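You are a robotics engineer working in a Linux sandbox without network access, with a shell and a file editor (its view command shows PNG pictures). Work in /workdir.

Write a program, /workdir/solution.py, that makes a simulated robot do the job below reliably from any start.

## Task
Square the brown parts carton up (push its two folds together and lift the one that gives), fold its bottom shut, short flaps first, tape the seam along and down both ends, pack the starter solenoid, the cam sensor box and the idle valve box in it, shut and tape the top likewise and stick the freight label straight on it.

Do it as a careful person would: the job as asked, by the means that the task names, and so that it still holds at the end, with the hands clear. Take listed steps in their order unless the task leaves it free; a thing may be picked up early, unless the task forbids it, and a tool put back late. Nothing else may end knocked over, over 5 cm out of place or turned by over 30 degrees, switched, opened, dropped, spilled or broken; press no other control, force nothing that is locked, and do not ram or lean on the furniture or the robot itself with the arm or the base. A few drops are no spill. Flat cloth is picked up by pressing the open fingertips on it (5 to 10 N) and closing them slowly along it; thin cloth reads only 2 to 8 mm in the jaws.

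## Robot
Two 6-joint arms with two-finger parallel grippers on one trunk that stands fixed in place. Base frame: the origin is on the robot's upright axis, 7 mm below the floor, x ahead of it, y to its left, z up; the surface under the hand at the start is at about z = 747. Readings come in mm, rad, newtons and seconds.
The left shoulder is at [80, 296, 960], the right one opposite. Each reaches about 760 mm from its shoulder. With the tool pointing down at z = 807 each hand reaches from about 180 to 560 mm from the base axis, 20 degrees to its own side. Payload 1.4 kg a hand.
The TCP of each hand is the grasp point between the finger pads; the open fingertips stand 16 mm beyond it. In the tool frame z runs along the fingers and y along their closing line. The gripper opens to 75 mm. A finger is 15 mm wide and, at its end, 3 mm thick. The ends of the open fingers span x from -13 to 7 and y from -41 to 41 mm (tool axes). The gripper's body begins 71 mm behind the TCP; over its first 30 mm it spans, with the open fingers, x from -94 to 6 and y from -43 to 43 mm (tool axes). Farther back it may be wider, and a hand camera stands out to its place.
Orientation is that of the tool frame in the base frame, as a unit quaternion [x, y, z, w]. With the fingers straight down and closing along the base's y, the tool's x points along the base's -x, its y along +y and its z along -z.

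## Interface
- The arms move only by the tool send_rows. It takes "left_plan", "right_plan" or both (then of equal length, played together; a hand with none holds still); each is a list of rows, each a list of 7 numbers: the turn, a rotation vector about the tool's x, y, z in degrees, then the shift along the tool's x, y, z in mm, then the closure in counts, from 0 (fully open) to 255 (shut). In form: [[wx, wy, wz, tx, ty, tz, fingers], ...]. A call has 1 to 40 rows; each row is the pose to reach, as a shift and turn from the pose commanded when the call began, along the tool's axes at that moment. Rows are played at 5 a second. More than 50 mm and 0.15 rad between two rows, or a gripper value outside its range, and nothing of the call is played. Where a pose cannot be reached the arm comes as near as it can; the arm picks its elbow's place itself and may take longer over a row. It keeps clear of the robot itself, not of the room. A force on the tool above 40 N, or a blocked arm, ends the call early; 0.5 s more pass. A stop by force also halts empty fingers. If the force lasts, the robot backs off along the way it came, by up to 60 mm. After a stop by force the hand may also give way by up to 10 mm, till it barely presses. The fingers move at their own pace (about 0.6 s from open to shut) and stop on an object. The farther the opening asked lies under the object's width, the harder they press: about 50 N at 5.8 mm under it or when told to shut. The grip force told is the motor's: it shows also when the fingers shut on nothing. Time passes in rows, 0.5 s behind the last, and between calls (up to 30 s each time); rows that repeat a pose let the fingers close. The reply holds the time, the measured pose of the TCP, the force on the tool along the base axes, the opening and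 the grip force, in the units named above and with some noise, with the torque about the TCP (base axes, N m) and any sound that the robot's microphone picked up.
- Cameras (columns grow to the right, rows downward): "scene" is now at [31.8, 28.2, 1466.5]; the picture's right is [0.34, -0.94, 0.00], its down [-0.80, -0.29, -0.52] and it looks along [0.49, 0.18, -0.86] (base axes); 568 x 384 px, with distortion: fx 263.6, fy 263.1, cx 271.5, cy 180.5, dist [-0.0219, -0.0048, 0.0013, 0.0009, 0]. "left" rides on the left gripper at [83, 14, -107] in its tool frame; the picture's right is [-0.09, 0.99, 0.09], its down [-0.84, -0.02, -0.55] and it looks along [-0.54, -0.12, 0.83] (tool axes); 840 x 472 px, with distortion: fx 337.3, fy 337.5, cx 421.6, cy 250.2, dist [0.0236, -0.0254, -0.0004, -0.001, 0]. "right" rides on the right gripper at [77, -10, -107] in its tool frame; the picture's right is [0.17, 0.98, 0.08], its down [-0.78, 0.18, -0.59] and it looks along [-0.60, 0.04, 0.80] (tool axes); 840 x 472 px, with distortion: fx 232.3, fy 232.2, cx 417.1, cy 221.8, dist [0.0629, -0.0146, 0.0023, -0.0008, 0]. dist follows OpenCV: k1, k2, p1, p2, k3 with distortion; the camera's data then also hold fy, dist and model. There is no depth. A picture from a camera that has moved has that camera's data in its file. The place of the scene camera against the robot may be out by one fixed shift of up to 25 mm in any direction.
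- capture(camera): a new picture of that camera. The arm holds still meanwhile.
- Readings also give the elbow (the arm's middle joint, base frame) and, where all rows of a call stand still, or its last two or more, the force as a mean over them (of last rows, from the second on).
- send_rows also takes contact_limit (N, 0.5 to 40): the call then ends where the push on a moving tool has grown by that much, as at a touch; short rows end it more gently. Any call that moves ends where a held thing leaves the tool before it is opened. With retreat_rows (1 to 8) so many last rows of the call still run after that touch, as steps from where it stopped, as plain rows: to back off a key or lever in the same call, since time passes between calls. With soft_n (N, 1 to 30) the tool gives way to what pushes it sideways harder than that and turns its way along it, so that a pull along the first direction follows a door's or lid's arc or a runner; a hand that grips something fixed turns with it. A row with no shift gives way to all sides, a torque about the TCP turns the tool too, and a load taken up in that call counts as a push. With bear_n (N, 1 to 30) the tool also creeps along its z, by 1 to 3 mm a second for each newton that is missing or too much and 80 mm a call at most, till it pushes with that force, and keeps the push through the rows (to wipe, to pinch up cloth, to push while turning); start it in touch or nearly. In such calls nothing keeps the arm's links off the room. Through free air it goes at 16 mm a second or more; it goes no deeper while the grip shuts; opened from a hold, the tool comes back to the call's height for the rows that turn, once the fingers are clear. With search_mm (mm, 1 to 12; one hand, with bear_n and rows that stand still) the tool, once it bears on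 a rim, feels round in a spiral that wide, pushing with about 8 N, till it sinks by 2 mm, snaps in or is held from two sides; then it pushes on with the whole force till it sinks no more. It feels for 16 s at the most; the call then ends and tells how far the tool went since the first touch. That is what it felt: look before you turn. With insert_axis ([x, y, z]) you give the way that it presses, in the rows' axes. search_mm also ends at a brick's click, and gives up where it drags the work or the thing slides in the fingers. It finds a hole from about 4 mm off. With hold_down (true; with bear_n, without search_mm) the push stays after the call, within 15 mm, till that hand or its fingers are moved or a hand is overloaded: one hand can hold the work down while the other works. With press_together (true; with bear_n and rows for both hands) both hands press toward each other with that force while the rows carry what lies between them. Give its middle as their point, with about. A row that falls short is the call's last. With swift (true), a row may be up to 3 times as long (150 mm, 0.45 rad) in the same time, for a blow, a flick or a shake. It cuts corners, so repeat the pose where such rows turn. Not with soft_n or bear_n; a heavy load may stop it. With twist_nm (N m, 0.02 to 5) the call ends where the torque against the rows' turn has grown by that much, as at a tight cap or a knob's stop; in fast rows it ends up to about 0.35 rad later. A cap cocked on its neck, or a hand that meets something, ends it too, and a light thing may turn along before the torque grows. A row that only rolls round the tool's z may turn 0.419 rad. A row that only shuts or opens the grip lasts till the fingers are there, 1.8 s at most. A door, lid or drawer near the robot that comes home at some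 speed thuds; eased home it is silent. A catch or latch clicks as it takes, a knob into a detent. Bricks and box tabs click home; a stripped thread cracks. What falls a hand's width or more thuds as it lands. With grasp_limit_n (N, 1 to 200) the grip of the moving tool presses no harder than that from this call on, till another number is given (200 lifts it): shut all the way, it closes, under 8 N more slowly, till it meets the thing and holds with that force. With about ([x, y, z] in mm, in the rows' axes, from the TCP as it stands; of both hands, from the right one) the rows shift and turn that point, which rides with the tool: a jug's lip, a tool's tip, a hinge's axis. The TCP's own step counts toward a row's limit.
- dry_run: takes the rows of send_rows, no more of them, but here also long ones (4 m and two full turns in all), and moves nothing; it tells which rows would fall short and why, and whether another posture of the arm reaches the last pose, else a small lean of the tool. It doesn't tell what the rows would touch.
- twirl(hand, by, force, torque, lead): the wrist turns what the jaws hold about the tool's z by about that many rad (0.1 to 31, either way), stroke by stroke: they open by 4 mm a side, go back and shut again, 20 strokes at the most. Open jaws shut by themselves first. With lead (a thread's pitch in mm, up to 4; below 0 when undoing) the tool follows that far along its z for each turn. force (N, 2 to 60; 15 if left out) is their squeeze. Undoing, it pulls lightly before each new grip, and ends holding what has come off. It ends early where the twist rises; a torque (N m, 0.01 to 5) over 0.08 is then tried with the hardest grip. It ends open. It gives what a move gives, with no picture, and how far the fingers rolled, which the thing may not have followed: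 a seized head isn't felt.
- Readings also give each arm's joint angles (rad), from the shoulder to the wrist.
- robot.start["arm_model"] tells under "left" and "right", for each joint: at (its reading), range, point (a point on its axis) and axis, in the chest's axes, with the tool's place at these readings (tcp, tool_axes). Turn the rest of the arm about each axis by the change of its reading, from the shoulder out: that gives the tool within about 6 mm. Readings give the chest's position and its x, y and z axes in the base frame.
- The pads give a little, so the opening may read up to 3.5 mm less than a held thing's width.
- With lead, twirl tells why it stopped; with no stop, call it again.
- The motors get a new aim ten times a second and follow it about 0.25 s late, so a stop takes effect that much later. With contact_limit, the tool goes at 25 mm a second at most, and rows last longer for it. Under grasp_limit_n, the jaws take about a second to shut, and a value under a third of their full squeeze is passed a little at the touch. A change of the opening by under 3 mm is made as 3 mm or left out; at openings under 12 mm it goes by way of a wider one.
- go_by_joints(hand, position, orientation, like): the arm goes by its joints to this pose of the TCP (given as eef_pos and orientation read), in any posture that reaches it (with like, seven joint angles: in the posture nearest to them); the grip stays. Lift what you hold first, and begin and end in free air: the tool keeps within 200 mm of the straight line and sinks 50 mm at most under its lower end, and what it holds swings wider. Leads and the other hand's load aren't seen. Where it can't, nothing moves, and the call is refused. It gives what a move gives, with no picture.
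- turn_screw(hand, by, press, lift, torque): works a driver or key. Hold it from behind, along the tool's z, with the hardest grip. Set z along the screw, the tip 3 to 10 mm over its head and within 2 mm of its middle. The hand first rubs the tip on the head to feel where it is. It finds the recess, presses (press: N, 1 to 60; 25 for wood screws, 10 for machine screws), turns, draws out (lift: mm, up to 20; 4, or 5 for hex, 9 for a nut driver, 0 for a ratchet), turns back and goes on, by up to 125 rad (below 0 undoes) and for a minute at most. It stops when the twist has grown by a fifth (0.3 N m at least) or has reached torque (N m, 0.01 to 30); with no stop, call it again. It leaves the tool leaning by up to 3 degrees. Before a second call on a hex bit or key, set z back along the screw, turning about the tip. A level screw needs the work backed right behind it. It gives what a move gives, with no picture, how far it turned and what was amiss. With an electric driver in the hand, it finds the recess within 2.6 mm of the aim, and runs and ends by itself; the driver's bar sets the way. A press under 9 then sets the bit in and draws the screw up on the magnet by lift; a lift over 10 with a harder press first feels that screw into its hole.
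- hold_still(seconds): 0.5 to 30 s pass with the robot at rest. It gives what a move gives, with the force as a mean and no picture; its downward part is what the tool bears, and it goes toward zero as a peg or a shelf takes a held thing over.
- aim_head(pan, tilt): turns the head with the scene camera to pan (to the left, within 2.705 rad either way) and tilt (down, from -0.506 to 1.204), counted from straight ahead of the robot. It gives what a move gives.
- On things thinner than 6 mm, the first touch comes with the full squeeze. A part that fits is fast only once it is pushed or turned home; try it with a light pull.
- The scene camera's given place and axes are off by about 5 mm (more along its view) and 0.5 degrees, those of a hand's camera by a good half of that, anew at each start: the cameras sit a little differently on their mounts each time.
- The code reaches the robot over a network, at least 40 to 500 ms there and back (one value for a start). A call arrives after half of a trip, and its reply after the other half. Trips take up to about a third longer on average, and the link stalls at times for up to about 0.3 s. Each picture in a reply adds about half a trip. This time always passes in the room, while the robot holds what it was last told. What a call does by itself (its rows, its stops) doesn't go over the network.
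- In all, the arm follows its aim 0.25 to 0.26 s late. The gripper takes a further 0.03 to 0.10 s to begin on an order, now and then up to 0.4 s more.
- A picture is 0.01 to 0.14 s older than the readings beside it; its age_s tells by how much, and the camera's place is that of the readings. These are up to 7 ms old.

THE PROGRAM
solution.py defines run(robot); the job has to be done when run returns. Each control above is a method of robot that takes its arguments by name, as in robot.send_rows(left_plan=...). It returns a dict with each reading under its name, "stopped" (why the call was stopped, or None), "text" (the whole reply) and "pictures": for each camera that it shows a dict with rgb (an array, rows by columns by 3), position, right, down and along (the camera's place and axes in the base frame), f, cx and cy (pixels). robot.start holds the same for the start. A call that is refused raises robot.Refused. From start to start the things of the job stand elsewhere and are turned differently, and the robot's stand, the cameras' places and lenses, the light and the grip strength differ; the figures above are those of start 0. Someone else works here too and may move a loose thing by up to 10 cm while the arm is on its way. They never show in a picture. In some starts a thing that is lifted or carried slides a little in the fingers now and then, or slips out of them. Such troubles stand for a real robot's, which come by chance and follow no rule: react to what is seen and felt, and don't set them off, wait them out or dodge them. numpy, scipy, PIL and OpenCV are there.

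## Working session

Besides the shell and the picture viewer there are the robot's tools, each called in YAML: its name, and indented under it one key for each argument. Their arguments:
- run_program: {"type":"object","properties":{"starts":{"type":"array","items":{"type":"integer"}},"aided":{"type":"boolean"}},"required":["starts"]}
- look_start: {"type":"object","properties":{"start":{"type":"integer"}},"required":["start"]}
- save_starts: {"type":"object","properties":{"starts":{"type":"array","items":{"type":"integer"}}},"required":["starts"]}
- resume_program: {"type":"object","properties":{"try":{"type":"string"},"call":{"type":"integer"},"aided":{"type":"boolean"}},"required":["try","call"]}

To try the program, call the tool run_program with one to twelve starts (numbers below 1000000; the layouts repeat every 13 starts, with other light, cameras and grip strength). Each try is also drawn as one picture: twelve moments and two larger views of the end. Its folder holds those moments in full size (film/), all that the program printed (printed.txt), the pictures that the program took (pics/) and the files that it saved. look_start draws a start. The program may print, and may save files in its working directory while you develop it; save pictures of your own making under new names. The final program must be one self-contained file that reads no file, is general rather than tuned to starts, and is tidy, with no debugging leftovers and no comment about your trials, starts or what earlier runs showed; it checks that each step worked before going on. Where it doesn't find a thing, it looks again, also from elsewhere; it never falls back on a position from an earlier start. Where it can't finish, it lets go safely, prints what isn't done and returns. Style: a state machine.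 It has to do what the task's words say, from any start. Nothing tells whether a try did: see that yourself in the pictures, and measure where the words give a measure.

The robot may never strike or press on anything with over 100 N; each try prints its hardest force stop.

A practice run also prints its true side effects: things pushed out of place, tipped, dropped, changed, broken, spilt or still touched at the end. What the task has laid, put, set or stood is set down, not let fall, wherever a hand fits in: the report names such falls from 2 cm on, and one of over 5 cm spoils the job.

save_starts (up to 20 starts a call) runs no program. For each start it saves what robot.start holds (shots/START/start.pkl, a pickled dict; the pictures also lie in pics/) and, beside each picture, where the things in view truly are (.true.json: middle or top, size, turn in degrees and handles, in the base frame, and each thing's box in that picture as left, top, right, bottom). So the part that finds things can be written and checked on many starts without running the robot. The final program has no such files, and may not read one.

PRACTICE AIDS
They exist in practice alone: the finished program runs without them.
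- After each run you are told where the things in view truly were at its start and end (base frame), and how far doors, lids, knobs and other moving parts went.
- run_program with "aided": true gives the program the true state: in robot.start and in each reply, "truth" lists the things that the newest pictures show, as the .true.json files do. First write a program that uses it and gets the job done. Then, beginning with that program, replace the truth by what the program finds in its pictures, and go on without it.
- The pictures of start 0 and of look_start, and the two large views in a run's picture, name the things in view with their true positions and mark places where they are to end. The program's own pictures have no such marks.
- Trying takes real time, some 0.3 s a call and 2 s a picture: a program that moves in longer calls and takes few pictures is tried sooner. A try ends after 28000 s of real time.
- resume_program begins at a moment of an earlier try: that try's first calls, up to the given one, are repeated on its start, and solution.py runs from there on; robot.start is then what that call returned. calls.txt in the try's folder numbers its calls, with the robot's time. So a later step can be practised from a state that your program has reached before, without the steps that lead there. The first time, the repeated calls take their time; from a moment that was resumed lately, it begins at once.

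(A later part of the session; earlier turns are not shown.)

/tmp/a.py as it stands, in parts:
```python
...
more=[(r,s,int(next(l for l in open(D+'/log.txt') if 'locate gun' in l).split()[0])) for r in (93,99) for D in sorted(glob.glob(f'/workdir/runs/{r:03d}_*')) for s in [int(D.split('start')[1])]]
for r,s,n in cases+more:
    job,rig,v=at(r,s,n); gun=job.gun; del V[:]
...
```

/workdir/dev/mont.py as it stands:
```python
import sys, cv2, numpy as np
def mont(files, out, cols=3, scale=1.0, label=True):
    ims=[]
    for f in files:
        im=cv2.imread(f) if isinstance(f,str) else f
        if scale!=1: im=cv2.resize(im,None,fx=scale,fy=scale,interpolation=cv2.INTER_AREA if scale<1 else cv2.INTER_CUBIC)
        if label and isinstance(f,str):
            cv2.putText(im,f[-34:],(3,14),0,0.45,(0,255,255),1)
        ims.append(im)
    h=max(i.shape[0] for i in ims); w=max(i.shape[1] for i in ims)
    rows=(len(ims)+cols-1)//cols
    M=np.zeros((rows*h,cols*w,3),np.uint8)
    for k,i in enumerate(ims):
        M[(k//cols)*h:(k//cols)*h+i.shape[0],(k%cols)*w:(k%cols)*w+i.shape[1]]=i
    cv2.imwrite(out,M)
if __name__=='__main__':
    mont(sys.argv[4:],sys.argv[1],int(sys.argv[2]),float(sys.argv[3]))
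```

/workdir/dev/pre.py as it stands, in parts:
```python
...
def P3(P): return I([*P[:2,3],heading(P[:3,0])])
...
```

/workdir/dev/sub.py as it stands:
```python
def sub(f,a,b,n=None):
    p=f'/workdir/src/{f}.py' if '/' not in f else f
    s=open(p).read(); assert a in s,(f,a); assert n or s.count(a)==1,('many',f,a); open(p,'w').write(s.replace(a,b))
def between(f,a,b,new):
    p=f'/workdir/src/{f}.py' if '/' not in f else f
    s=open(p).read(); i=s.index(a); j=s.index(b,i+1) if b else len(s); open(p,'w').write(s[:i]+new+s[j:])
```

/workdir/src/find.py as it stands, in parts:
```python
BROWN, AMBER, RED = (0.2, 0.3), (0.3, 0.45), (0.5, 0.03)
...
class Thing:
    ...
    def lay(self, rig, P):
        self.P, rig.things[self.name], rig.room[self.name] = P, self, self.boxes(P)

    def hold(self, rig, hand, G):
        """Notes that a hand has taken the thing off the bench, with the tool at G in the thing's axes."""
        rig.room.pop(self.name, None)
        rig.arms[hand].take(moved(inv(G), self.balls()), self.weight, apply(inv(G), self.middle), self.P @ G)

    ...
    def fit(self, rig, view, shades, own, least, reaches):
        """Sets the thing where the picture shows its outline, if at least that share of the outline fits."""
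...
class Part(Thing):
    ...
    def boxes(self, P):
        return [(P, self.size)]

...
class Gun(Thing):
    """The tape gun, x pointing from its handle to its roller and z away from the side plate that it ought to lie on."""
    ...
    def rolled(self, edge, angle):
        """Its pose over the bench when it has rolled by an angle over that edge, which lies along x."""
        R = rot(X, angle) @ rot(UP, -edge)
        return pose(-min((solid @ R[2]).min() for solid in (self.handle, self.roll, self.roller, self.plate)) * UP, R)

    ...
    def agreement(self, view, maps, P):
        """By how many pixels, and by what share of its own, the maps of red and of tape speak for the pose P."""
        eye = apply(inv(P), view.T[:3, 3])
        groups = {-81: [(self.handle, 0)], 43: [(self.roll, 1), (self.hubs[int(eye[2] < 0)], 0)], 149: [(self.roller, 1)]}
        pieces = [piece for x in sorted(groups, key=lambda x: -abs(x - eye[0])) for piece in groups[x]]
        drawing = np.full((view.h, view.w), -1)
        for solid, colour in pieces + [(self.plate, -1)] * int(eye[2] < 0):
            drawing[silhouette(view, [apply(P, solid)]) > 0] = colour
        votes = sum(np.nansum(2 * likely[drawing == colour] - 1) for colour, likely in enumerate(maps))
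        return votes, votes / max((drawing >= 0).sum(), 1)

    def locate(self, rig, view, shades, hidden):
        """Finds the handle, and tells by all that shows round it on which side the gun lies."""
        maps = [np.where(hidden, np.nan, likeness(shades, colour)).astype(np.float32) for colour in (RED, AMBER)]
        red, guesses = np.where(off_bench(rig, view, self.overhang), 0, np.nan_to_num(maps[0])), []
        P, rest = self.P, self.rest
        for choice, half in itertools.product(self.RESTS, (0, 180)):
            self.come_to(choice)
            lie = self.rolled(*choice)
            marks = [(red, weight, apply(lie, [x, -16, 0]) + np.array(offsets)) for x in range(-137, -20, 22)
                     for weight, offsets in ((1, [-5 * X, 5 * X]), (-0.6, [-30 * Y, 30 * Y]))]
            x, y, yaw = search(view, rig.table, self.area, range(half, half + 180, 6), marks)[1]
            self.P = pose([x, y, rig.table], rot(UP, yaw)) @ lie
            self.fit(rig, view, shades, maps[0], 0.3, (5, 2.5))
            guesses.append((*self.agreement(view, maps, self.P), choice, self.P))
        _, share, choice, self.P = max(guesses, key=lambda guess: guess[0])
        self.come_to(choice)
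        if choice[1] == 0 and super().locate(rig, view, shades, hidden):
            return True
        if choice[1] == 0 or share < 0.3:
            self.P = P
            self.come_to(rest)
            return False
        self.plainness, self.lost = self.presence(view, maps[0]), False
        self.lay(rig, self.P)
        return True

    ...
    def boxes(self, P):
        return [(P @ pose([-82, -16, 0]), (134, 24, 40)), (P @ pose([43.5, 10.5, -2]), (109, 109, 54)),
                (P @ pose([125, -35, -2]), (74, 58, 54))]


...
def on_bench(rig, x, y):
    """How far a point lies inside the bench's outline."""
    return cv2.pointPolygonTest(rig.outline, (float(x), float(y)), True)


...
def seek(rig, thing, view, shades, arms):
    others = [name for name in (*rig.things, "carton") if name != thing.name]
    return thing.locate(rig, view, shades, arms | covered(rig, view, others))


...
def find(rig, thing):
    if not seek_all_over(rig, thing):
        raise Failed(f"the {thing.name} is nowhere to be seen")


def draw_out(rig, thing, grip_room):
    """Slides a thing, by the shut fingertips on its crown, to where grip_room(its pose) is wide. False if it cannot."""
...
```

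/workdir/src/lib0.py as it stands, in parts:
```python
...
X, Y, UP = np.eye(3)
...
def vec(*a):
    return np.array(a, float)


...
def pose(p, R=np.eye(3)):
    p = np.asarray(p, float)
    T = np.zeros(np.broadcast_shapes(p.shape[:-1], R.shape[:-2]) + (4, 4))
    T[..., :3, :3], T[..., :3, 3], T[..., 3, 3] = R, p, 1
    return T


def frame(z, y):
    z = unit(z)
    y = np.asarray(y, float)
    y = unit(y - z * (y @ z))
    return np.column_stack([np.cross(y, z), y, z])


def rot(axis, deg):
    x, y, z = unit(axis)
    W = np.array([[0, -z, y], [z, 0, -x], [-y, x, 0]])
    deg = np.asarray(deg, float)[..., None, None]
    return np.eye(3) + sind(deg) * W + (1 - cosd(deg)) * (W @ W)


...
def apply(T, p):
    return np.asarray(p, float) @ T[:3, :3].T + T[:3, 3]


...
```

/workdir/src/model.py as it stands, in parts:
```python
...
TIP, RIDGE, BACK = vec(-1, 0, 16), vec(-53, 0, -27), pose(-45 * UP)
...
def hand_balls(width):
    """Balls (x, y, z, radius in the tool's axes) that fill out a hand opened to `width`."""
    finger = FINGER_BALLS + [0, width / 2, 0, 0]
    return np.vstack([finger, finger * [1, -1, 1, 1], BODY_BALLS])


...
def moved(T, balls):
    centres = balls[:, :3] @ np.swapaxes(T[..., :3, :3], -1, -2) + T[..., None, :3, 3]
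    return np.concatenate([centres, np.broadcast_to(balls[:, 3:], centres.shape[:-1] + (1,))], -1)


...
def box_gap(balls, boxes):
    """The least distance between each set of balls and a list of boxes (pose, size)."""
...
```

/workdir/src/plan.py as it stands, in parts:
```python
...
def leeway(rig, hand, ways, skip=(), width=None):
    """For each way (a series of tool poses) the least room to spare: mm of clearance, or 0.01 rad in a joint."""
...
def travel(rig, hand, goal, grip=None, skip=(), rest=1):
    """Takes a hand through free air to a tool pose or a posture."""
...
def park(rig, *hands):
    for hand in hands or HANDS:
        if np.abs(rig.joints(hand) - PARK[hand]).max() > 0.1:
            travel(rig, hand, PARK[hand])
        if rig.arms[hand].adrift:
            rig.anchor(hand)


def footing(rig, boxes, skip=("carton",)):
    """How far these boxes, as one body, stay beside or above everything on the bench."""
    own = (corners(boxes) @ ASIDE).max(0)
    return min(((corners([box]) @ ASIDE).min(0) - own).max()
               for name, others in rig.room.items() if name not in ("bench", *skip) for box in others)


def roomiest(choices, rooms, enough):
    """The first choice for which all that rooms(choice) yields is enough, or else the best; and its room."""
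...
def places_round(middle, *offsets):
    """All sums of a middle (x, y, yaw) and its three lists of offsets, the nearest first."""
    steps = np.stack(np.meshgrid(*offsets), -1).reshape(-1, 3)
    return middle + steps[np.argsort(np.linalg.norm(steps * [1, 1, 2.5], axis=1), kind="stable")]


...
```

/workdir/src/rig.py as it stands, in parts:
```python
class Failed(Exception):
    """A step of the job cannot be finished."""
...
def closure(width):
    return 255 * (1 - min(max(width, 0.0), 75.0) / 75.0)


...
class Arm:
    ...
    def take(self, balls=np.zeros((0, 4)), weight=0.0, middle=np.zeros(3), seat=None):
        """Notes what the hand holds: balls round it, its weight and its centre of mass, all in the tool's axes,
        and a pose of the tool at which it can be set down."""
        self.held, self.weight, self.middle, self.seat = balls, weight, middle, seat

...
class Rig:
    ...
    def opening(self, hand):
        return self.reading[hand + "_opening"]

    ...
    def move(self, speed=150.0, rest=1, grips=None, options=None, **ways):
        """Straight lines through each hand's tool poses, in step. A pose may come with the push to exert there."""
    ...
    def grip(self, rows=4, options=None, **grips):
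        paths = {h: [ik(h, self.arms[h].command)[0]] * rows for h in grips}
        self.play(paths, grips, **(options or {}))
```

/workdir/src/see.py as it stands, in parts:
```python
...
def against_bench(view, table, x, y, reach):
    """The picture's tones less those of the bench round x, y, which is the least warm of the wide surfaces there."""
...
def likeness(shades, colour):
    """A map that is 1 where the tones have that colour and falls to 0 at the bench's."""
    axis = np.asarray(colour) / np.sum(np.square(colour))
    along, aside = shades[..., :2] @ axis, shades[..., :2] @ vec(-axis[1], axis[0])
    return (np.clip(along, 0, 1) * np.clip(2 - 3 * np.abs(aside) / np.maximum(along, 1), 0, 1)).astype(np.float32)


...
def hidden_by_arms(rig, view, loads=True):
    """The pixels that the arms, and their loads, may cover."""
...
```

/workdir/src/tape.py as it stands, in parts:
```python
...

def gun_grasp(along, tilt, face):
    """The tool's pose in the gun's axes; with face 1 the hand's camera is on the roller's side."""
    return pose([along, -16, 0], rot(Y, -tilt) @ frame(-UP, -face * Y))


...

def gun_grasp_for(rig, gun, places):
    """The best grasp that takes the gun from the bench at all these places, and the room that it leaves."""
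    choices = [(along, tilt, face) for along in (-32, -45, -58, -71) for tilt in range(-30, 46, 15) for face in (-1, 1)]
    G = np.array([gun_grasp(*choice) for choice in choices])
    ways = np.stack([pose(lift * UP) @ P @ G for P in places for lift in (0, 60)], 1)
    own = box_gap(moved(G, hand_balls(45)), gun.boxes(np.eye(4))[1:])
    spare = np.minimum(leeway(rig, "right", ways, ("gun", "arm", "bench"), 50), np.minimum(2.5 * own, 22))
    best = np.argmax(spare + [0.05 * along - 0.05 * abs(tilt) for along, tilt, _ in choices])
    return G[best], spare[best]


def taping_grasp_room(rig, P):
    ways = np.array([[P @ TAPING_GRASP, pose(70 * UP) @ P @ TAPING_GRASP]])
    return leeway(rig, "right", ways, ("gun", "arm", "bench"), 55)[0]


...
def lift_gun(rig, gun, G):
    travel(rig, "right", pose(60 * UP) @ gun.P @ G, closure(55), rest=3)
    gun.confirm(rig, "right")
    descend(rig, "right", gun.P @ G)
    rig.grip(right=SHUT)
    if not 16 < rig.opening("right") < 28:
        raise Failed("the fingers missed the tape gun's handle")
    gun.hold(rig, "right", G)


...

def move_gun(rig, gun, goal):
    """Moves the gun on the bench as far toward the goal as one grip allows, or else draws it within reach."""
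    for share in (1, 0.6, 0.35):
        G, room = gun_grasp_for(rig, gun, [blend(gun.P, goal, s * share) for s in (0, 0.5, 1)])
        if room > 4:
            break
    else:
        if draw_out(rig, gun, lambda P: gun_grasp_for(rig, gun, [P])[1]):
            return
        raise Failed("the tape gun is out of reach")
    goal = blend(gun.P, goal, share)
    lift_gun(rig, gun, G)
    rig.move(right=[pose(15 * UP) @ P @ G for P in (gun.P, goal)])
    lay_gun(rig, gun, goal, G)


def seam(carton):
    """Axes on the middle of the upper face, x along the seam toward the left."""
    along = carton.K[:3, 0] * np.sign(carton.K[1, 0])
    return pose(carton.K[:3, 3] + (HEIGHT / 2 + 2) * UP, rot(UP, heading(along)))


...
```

View /tmp/m.jpg

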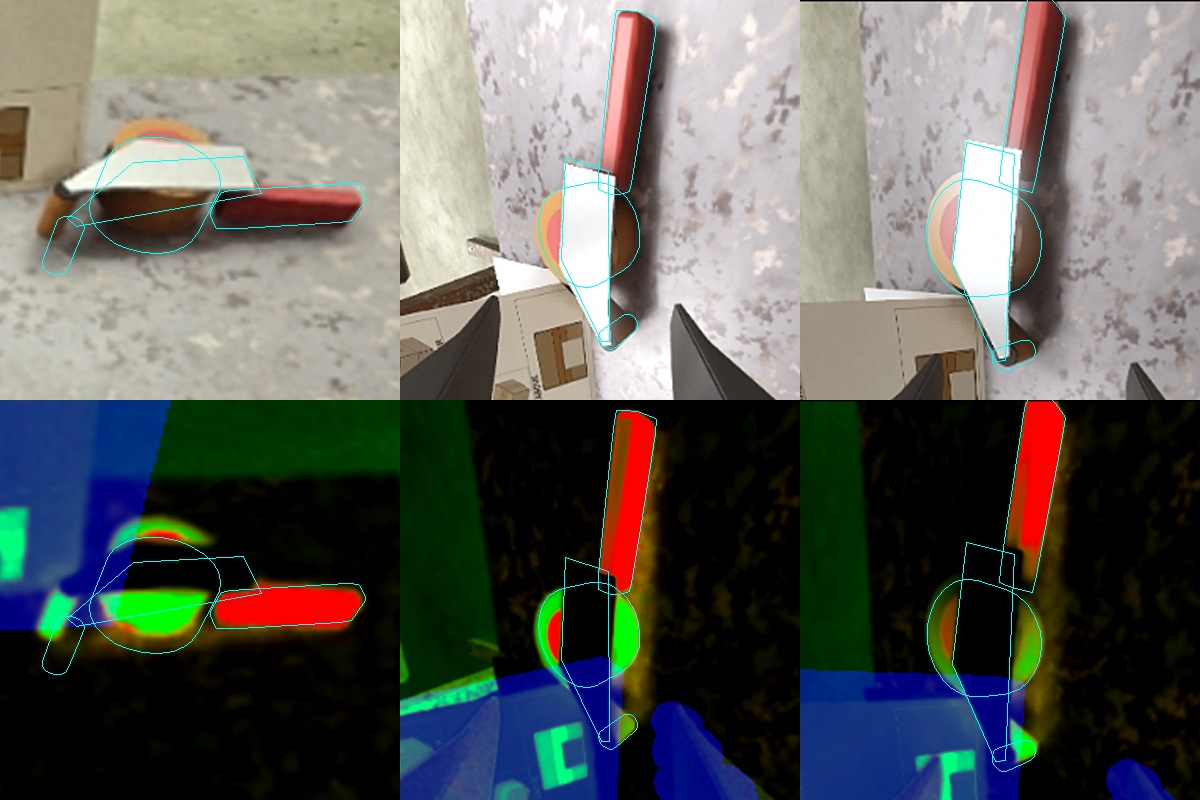

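```bash
cd /workdir && python3 - <<'E'
exec(open('/workdir/dev/sub.py').read())
sub('find','''            marks = [(red, weight, apply(lie, [x, -16, 0]) + np.array(offsets)) for x in range(-137, -20, 22)
                     for weight, offsets in ((1, [-5 * X, 5 * X]), (-0.6, [-30 * Y, 30 * Y]))]
''','''            marks = [(red, weight, apply(lie, [x, -16, 0]) + np.array(offsets)) for x in range(-158, 0, 22)
                     for weight, offsets in ((1 if -150 < x < -15 else -1, [-5 * X, 5 * X]), (-0.6, [-30 * Y, 30 * Y]))]
''')
sub('find','''            self.fit(rig, view, shades, maps[0], 0.3, (5, 2.5))
''','''            self.fit(rig, view, shades, maps[0], 0.3, (8, 4, 2.5))
''')
sub('find','''        votes = sum(np.nansum(2 * likely[drawing == colour] - 1) for colour, likely in enumerate(maps))
        return votes, votes / max((drawing >= 0).sum(), 1)
''','''        votes = [np.nansum(2 * likely[drawing == colour] - 0.8) for colour, likely in enumerate(maps)]
        return sum(votes), min(vote / ((drawing == colour).sum() + 50) for colour, vote in enumerate(votes))
''')
sub('find','''"""By how many pixels, and by what share of its own, the maps of red and of tape speak for the pose P."""''','''"""By how many pixels the maps of red and of tape speak for the pose P, and by what share the weaker does."""''')
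sub('find','share < 0.3:','share < 0.25:')
sub('tape','''def gun_grasp(along, tilt, face):
    """The tool's pose in the gun's axes; with face 1 the hand's camera is on the roller's side."""
    return pose([along, -16, 0], rot(Y, -tilt) @ frame(-UP, -face * Y))
''','''def gun_grasp(along, tilt, face, roll=0):
    """The tool's pose in the axes of a gun that has rolled so far; with face 1 the hand's camera is on the roller's side."""
    return pose([along, -16, 0], rot(X, -roll) @ rot(Y, -tilt) @ frame(-UP, -face * Y))
''')
between('tape','def gun_grasp_for(','def taping_grasp_room','''def gun_grasps(rig, gun, places):
    """The grasps by the handle, and the room that each leaves to take the gun from the bench at all these places."""
    alongs = (-54, -64) if gun.rest[1] else (-32, -45, -58, -71)
    choices = list(itertools.product(alongs, range(-30, 46, 15), (-1, 1)))
    G = np.array([gun_grasp(*choice, gun.rest[1]) for choice in choices])
    ways = np.stack([pose(lift * UP) @ P @ G for P in places for lift in (0, 60)], 1)
    own = box_gap(moved(G, hand_balls(45)), gun.boxes(np.eye(4))[1:])
    spare = np.minimum(leeway(rig, "right", ways, ("gun", "arm", "bench"), 50), np.minimum(2.5 * own, 22))
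    order = np.argsort(-spare - [0.05 * along - 0.05 * abs(tilt) for along, tilt, _ in choices], kind="stable")
    return G[order], spare[order]


def gun_grasp_for(rig, gun, places):
    """The best of those grasps, and its room."""
    return next(zip(*gun_grasps(rig, gun, places)))


''')
sub('tape','''    if not 16 < rig.opening("right") < 28:
''','''    if abs(rig.opening("right") - np.abs(G[:3, 1]) @ (0, 22, 28)) > 6:
''')
sub('tape','''def seam(carton):''','''def roll_gun(rig, gun):
    """Takes a gun that has fallen on a wrong side and tips it a quarter turn toward its plate. False if it cannot."""
    (edge, angle), (G, spare) = gun.rest, gun_grasps(rig, gun, [gun.P])
    G, sense = G[spare > 4], -np.sign(angle)
    lies = [gun.rolled(edge, angle + sense * by) for by in (0, 25, 50, 68 if angle % 180 else 78, 90)]

    def at(x, y, yaw):
        return pose([x, y, rig.table], rot(UP, yaw)) @ lies

    def ways(place):
        tools = [P @ G for P in at(*place)[:-1]]
        return np.stack([pose(40 * UP) @ tools[0], *tools, pose(10 * UP) @ tools[-1] @ BACK], 1)

    def room(place):
        way = ways(place)
        return np.minimum(leeway(rig, "right", way, ("gun", "arm", "bench"), 50),
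                          4 * (moved(way[:, -2], hand_balls(48)) @ vec(0, 0, 1, -1) - rig.table).min(1) + 20)

    def rooms(place):
        yield min(on_bench(rig, *apply(P, gun.middle)[:2]) for P in at(*place)) - 110
        yield min(footing(rig, gun.boxes(P), ("gun",)) for P in at(*place)[::4]) - 20
        yield room(place).max()

    if not len(G):
        return False
    place, best = roomiest(places_round(vec(520, -480, 0), range(-120, 161, 40), range(-80, 121, 40), range(-180, 180, 20)), rooms, 12)
    if best <= 0:
        return False
    k = np.argmax(np.minimum(room(place), 12))
    above, *way, away = ways(place)[k]
    lift_gun(rig, gun, G[k])
    rig.move(right=pose(40 * UP) @ gun.P @ G[k])
    travel(rig, "right", above)
    gun.P = at(*place)[0]
    gun.hold(rig, "right", G[k])
    rig.move(speed=110, rest=2, right=way)
    rig.arms["right"].take()
    gun.lay(rig, at(*place)[-1])
    rig.grip(right=closure(48))
    rig.move(speed=80, right=away)
    park(rig, "right")
    find(rig, gun)
    return True


def right_gun(rig, gun):
    """Finds the gun, and lays it on its plate again if it has fallen otherwise."""
    find(rig, gun)
    for _ in range(5):
        if gun.rest[1] and not (roll_gun(rig, gun) or draw_gun_out(rig, gun)):
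            break
    if gun.rest[1]:
        raise Failed("the tape gun lies on a wrong side")


def seam(carton):''')
sub('tape','''        if draw_out(rig, gun, lambda P: gun_grasp_for(rig, gun, [P])[1]):
''','''        if draw_gun_out(rig, gun):
''')
sub('tape','''def move_gun(rig, gun, goal):''','''def draw_gun_out(rig, gun):
    return draw_out(rig, gun, lambda P: gun_grasp_for(rig, gun, [P])[1])


def move_gun(rig, gun, goal):''')
E
sed -i 's/^for r,s,n in cases+more:/for r,s,n in cases+more[-4:]:/; /tape.,np.median/s/; m=sil.*//' /tmp/a.py; python3 /tmp/a.py; grep -n "def on_bench" -A5 src/*.py; cat dev/dry.py | head -60
```

```text
83 6 192 False (0, 0) False [711 -308 176] [-111 -656 9 -93 -198 -297 -148 -408] share -0.14 0.4
92 6 194 True (20.8, -90) [713 -315 176] [711 -308 176] [-199 -734 5445 5505 475 -2144 3021 3157] share 0.72 0.5
92 6 196 True (20.8, -90) [716 -314 175] [711 -308 176] [-328 -772 5385 5375 54 -1315 2960 3817] share 0.77 0.5
84 44 231 False (0, 0) False [770 -537 82] [-117 -350 9 -71 350 -82 -95 -422] share -0.1 0.5
91 44 233 False (0, 0) False [767 -538 81] [-407 -1675 -659 -686 807 -690 854 -2313] share -0.1 0.5
91 44 235 False (0, 0) False [766 -538 81] [-835 1723 -503 1567 1984 1605 -1198 1767] share 0.03 0.5
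99 83 220 True (0, 0) [475 -636 42] [488 -635 41] [1657 -752 -217 56 435 379 52 -506] share 0.68 0.5
99 79 231 True (0, 0) [319 -544 19] [319 -539 18] [3154 1208 1410 1066 793 689 658 1175] share 0.83 0.5
99 84 46 True (0, 0) [589 -513 -40] [606 -513 -41] [-417 778 -171 287 80 20 -245 378] share 0.67 0.5
99 85 46 True (0, 0) [449 -517 43] [454 -516 42] [1554 -648 555 -85 378 -244 165 -768] share 0.6 0.5
99 86 46 True (0, 0) [476 -462 -20] [470 -464 -20] [-338 1269 609 630 239 256 -447 492] share 0.7 0.5
99 87 46 True (0, 0) [384 -546 2] [375 -544 1] [1878 202 766 784 -127 451 407 307] share 0.65 0.5
src/calib.py:85:    def on_bench(x, rays):
src/calib.py-86-        eye, rays = scene.T[:3, 3] + x[:3], rays @ small_pose(x)[:3, :3].T
src/calib.py-87-        return eye + rays * ((rig.table + x[6] - eye[2]) / rays[:, 2:])
src/calib.py-88-
src/calib.py-89-    def misfits(x):
src/calib.py-90-        errors = {"left": x[7:25], "right": x[25:]}
--
src/find.py:273:def on_bench(rig, x, y):
src/find.py-274-    """How far a point lies inside the bench's outline."""
src/find.py-275-    return cv2.pointPolygonTest(rig.outline, (float(x), float(y)), True)
src/find.py-276-
src/find.py-277-
src/find.py-278-def off_bench(rig, view, margin):
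"""dry run on an ideal robot"""
WRAP=1
exec(open('/workdir/dev/pre.py').read())
class Fake:
    class Refused(Exception): pass
    def __init__(s,rig):
        s.rig=rig; s.start={}; s.o={h:75 for h in HANDS}; s.rows=0; s.g={h:0 for h in HANDS}
        for h,a in rig.arms.items(): a.command=fk(h,PARK[h]); a.lead=np.zeros(6); a.grip=0
        s.T={h:a.command for h,a in rig.arms.items()}; rig.reading=s.rep()
    def rep(s,**k):
        r=dict(stopped=None,text='heard: rip, snap',clock=s.rows/5); T={h:fk(h,ik(h,s.T[h])[0]-s.rig.arms[h].lead) for h in HANDS}
        for h in HANDS: r.update({h+'_eef_pos':T[h][:3,3],h+'_orientation':Rot.from_matrix(T[h][:3,:3]).as_quat(),h+'_ft_force':[0,0,0],h+'_opening':s.o[h]})
        return r
    def send_rows(s,**k):
        B={}; rig=s.rig; who=caller(5)
        for h in HANDS:
            T0=s.T[h]; Q=[]
            for r in k.get(h+'_plan',[]):
                T=T0@small_pose(np.r_[r[3:6],r[:3]]); D=inv(s.T[h])@T
                assert np.linalg.norm(D[:3,3])<50 and np.linalg.norm(rotvec(D[:3,:3]))<.15,'row too long'
                s.T[h]=T; Q.append(ik(h,T)[0])
                if r[6]!=s.g[h]:
                    s.g[h]=r[6]; s.o[h]=max(75*(1-r[6]/255),2.6 if '<pinch' in who else 21.8 if 'lift_gun' in who else min(JOB.parts,key=lambda p:np.linalg.norm((p.P-T)[:3,3])).size[1]-2 if 'fetch' in who else 0)
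            a=rig.arms[h]; B[h]=arm_balls(a,np.array(Q or [ik(h,T0)[0]])-a.lead,np.vstack([hand_balls(s.o[h]),a.held]))
            if Q:
                for n,b in rig.room.items():
                    g=box_gap(B[h],b).min()
                    if g<1 and n not in ('carton','bench') and not (n=='gun' and '_gun' in who) and not ('fetch' in who or 'let_go' in who): log('## near',n,h,round(g),who)
        g=ball_gap(B['left'],B['right']).min()
        if g<20: log('## arms',round(g),who)
        s.rows+=3+len(k.get('left_plan') or k['right_plan']); return s.rep()
class SPY: n=0; truth={}
def _relook(rig,c,*o): park(rig); c.become(rig,c); return 0
def _reach(rig,hand,T,grip): travel(rig,hand,T,grip,rest=0)
_pres=Thing.presence; _fp=Feeder.paint; _survey=survey; _lk=Rig.look
for s in map(int,sys.argv[1:]):
    os.makedirs(f'/tmp/dry{s}',exist_ok=True); os.chdir(f'/tmp/dry{s}'); os.system('rm -f *'); Thing.presence=_pres; Feeder.paint=_fp; survey=_survey; Rig.look=_lk
    JOB=world(s); SPY=JOB.rig.robot=Spy(Fake(JOB.rig)); JOB.TRIES=1
    relook=_relook; reach_for_carton=_reach; Thing.confirm=lambda *a:None; grasp_seen=lambda r,t,G:G; Thing.presence=lambda *a:0; Feeder.paint=lambda *a:0; _sv=survey; survey=lambda r:(0,0,0); Rig.look=lambda *a:None; Job.find=lambda *a:None; checkpoint=lambda *a:None
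    label_seen=lambda r,c,p:p; seam_gapes=lambda *a:False; upper_brightness=lambda r,c:c.K[2,2]
    try: JOB.run()
    except Exception: print(traceback.format_exc()[-600:])
    print(s,JOB.state,SPY.n,SPY.r.rows/5,'s'); sys.stdout.flush(); os.system("grep -E '^##|^!!' log.txt | head -8")
```

```bash
cd /workdir && cat > /tmp/c.py <<'E'
exec(open('/workdir/dev/pre.py').read())
_a=Gun.agreement
def ag(g,v,m,P):
    r=_a(g,v,m,P); print('   ',g.rest,P3(P),round(r[0]),round(r[1],2)); return r
Gun.agreement=ag
_f=Gun.fit
def ft(g,*a):
    P=g.P; r=_f(g,*a); print('  ',P3(P),r,end=''); return r
Gun.fit=ft
for r,s,n in [(91,44,233),(91,44,235)]:
    job,rig,v=at(r,s,n); gun=job.gun
    sight=(v,against_bench(v,rig.table,740,-540,200),hidden_by_arms(rig,v))
    seek(rig,gun,*sight)
    maps=[likeness(sight[1],c) for c in (RED,AMBER)]
    ag(gun,v,maps,pose([766,-545,rig.table],rot(UP,80-20.8))@gun.rolled(20.8,-180))
E
python3 /tmp/c.py
```

```text
   [706 -504 96] False    (0, 0) [706 -504 96] -376 -0.36
   [754 -684 -84] False    (0, 0) [754 -684 -84] -1650 -0.75
   [698 -532 114] True    (20.8, -90) [720 -528 96] 1166 -0.07
   [718 -676 -96] False    (20.8, -90) [718 -676 -96] -665 -0.74
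   [734 -512 99] False    (20.8, -180) [734 -512 99] 830 -0.31
   [730 -676 -81] False    (20.8, -180) [730 -676 -81] -671 -0.74
   [722 -524 102] False    (-7, 90) [722 -524 102] 872 -0.1
   [746 -676 -84] False    (-7, 90) [746 -676 -84] -2284 -0.75
    (0, 0) [766 -545 80] 3154 0.56
   [714 -544 90] False    (0, 0) [714 -544 90] -810 -0.56
   [754 -708 -84] True    (0, 0) [733 -704 -100] 1731 -0.22
   [718 -552 96] True    (20.8, -90) [717 -560 95] -359 -0.39
   [710 -704 -102] False    (20.8, -90) [710 -704 -102] 1575 0.0
   [742 -548 93] True    (20.8, -180) [763 -552 79] 2008 0.04
   [718 -708 -87] True    (20.8, -180) [701 -705 -101] 1612 -0.5
   [726 -556 96] True    (-7, 90) [739 -576 84] -1175 -0.64
   [734 -708 -90] True    (-7, 90) [716 -706 -105] 1774 0.0
    (0, 0) [766 -545 80] 1799 0.03
```

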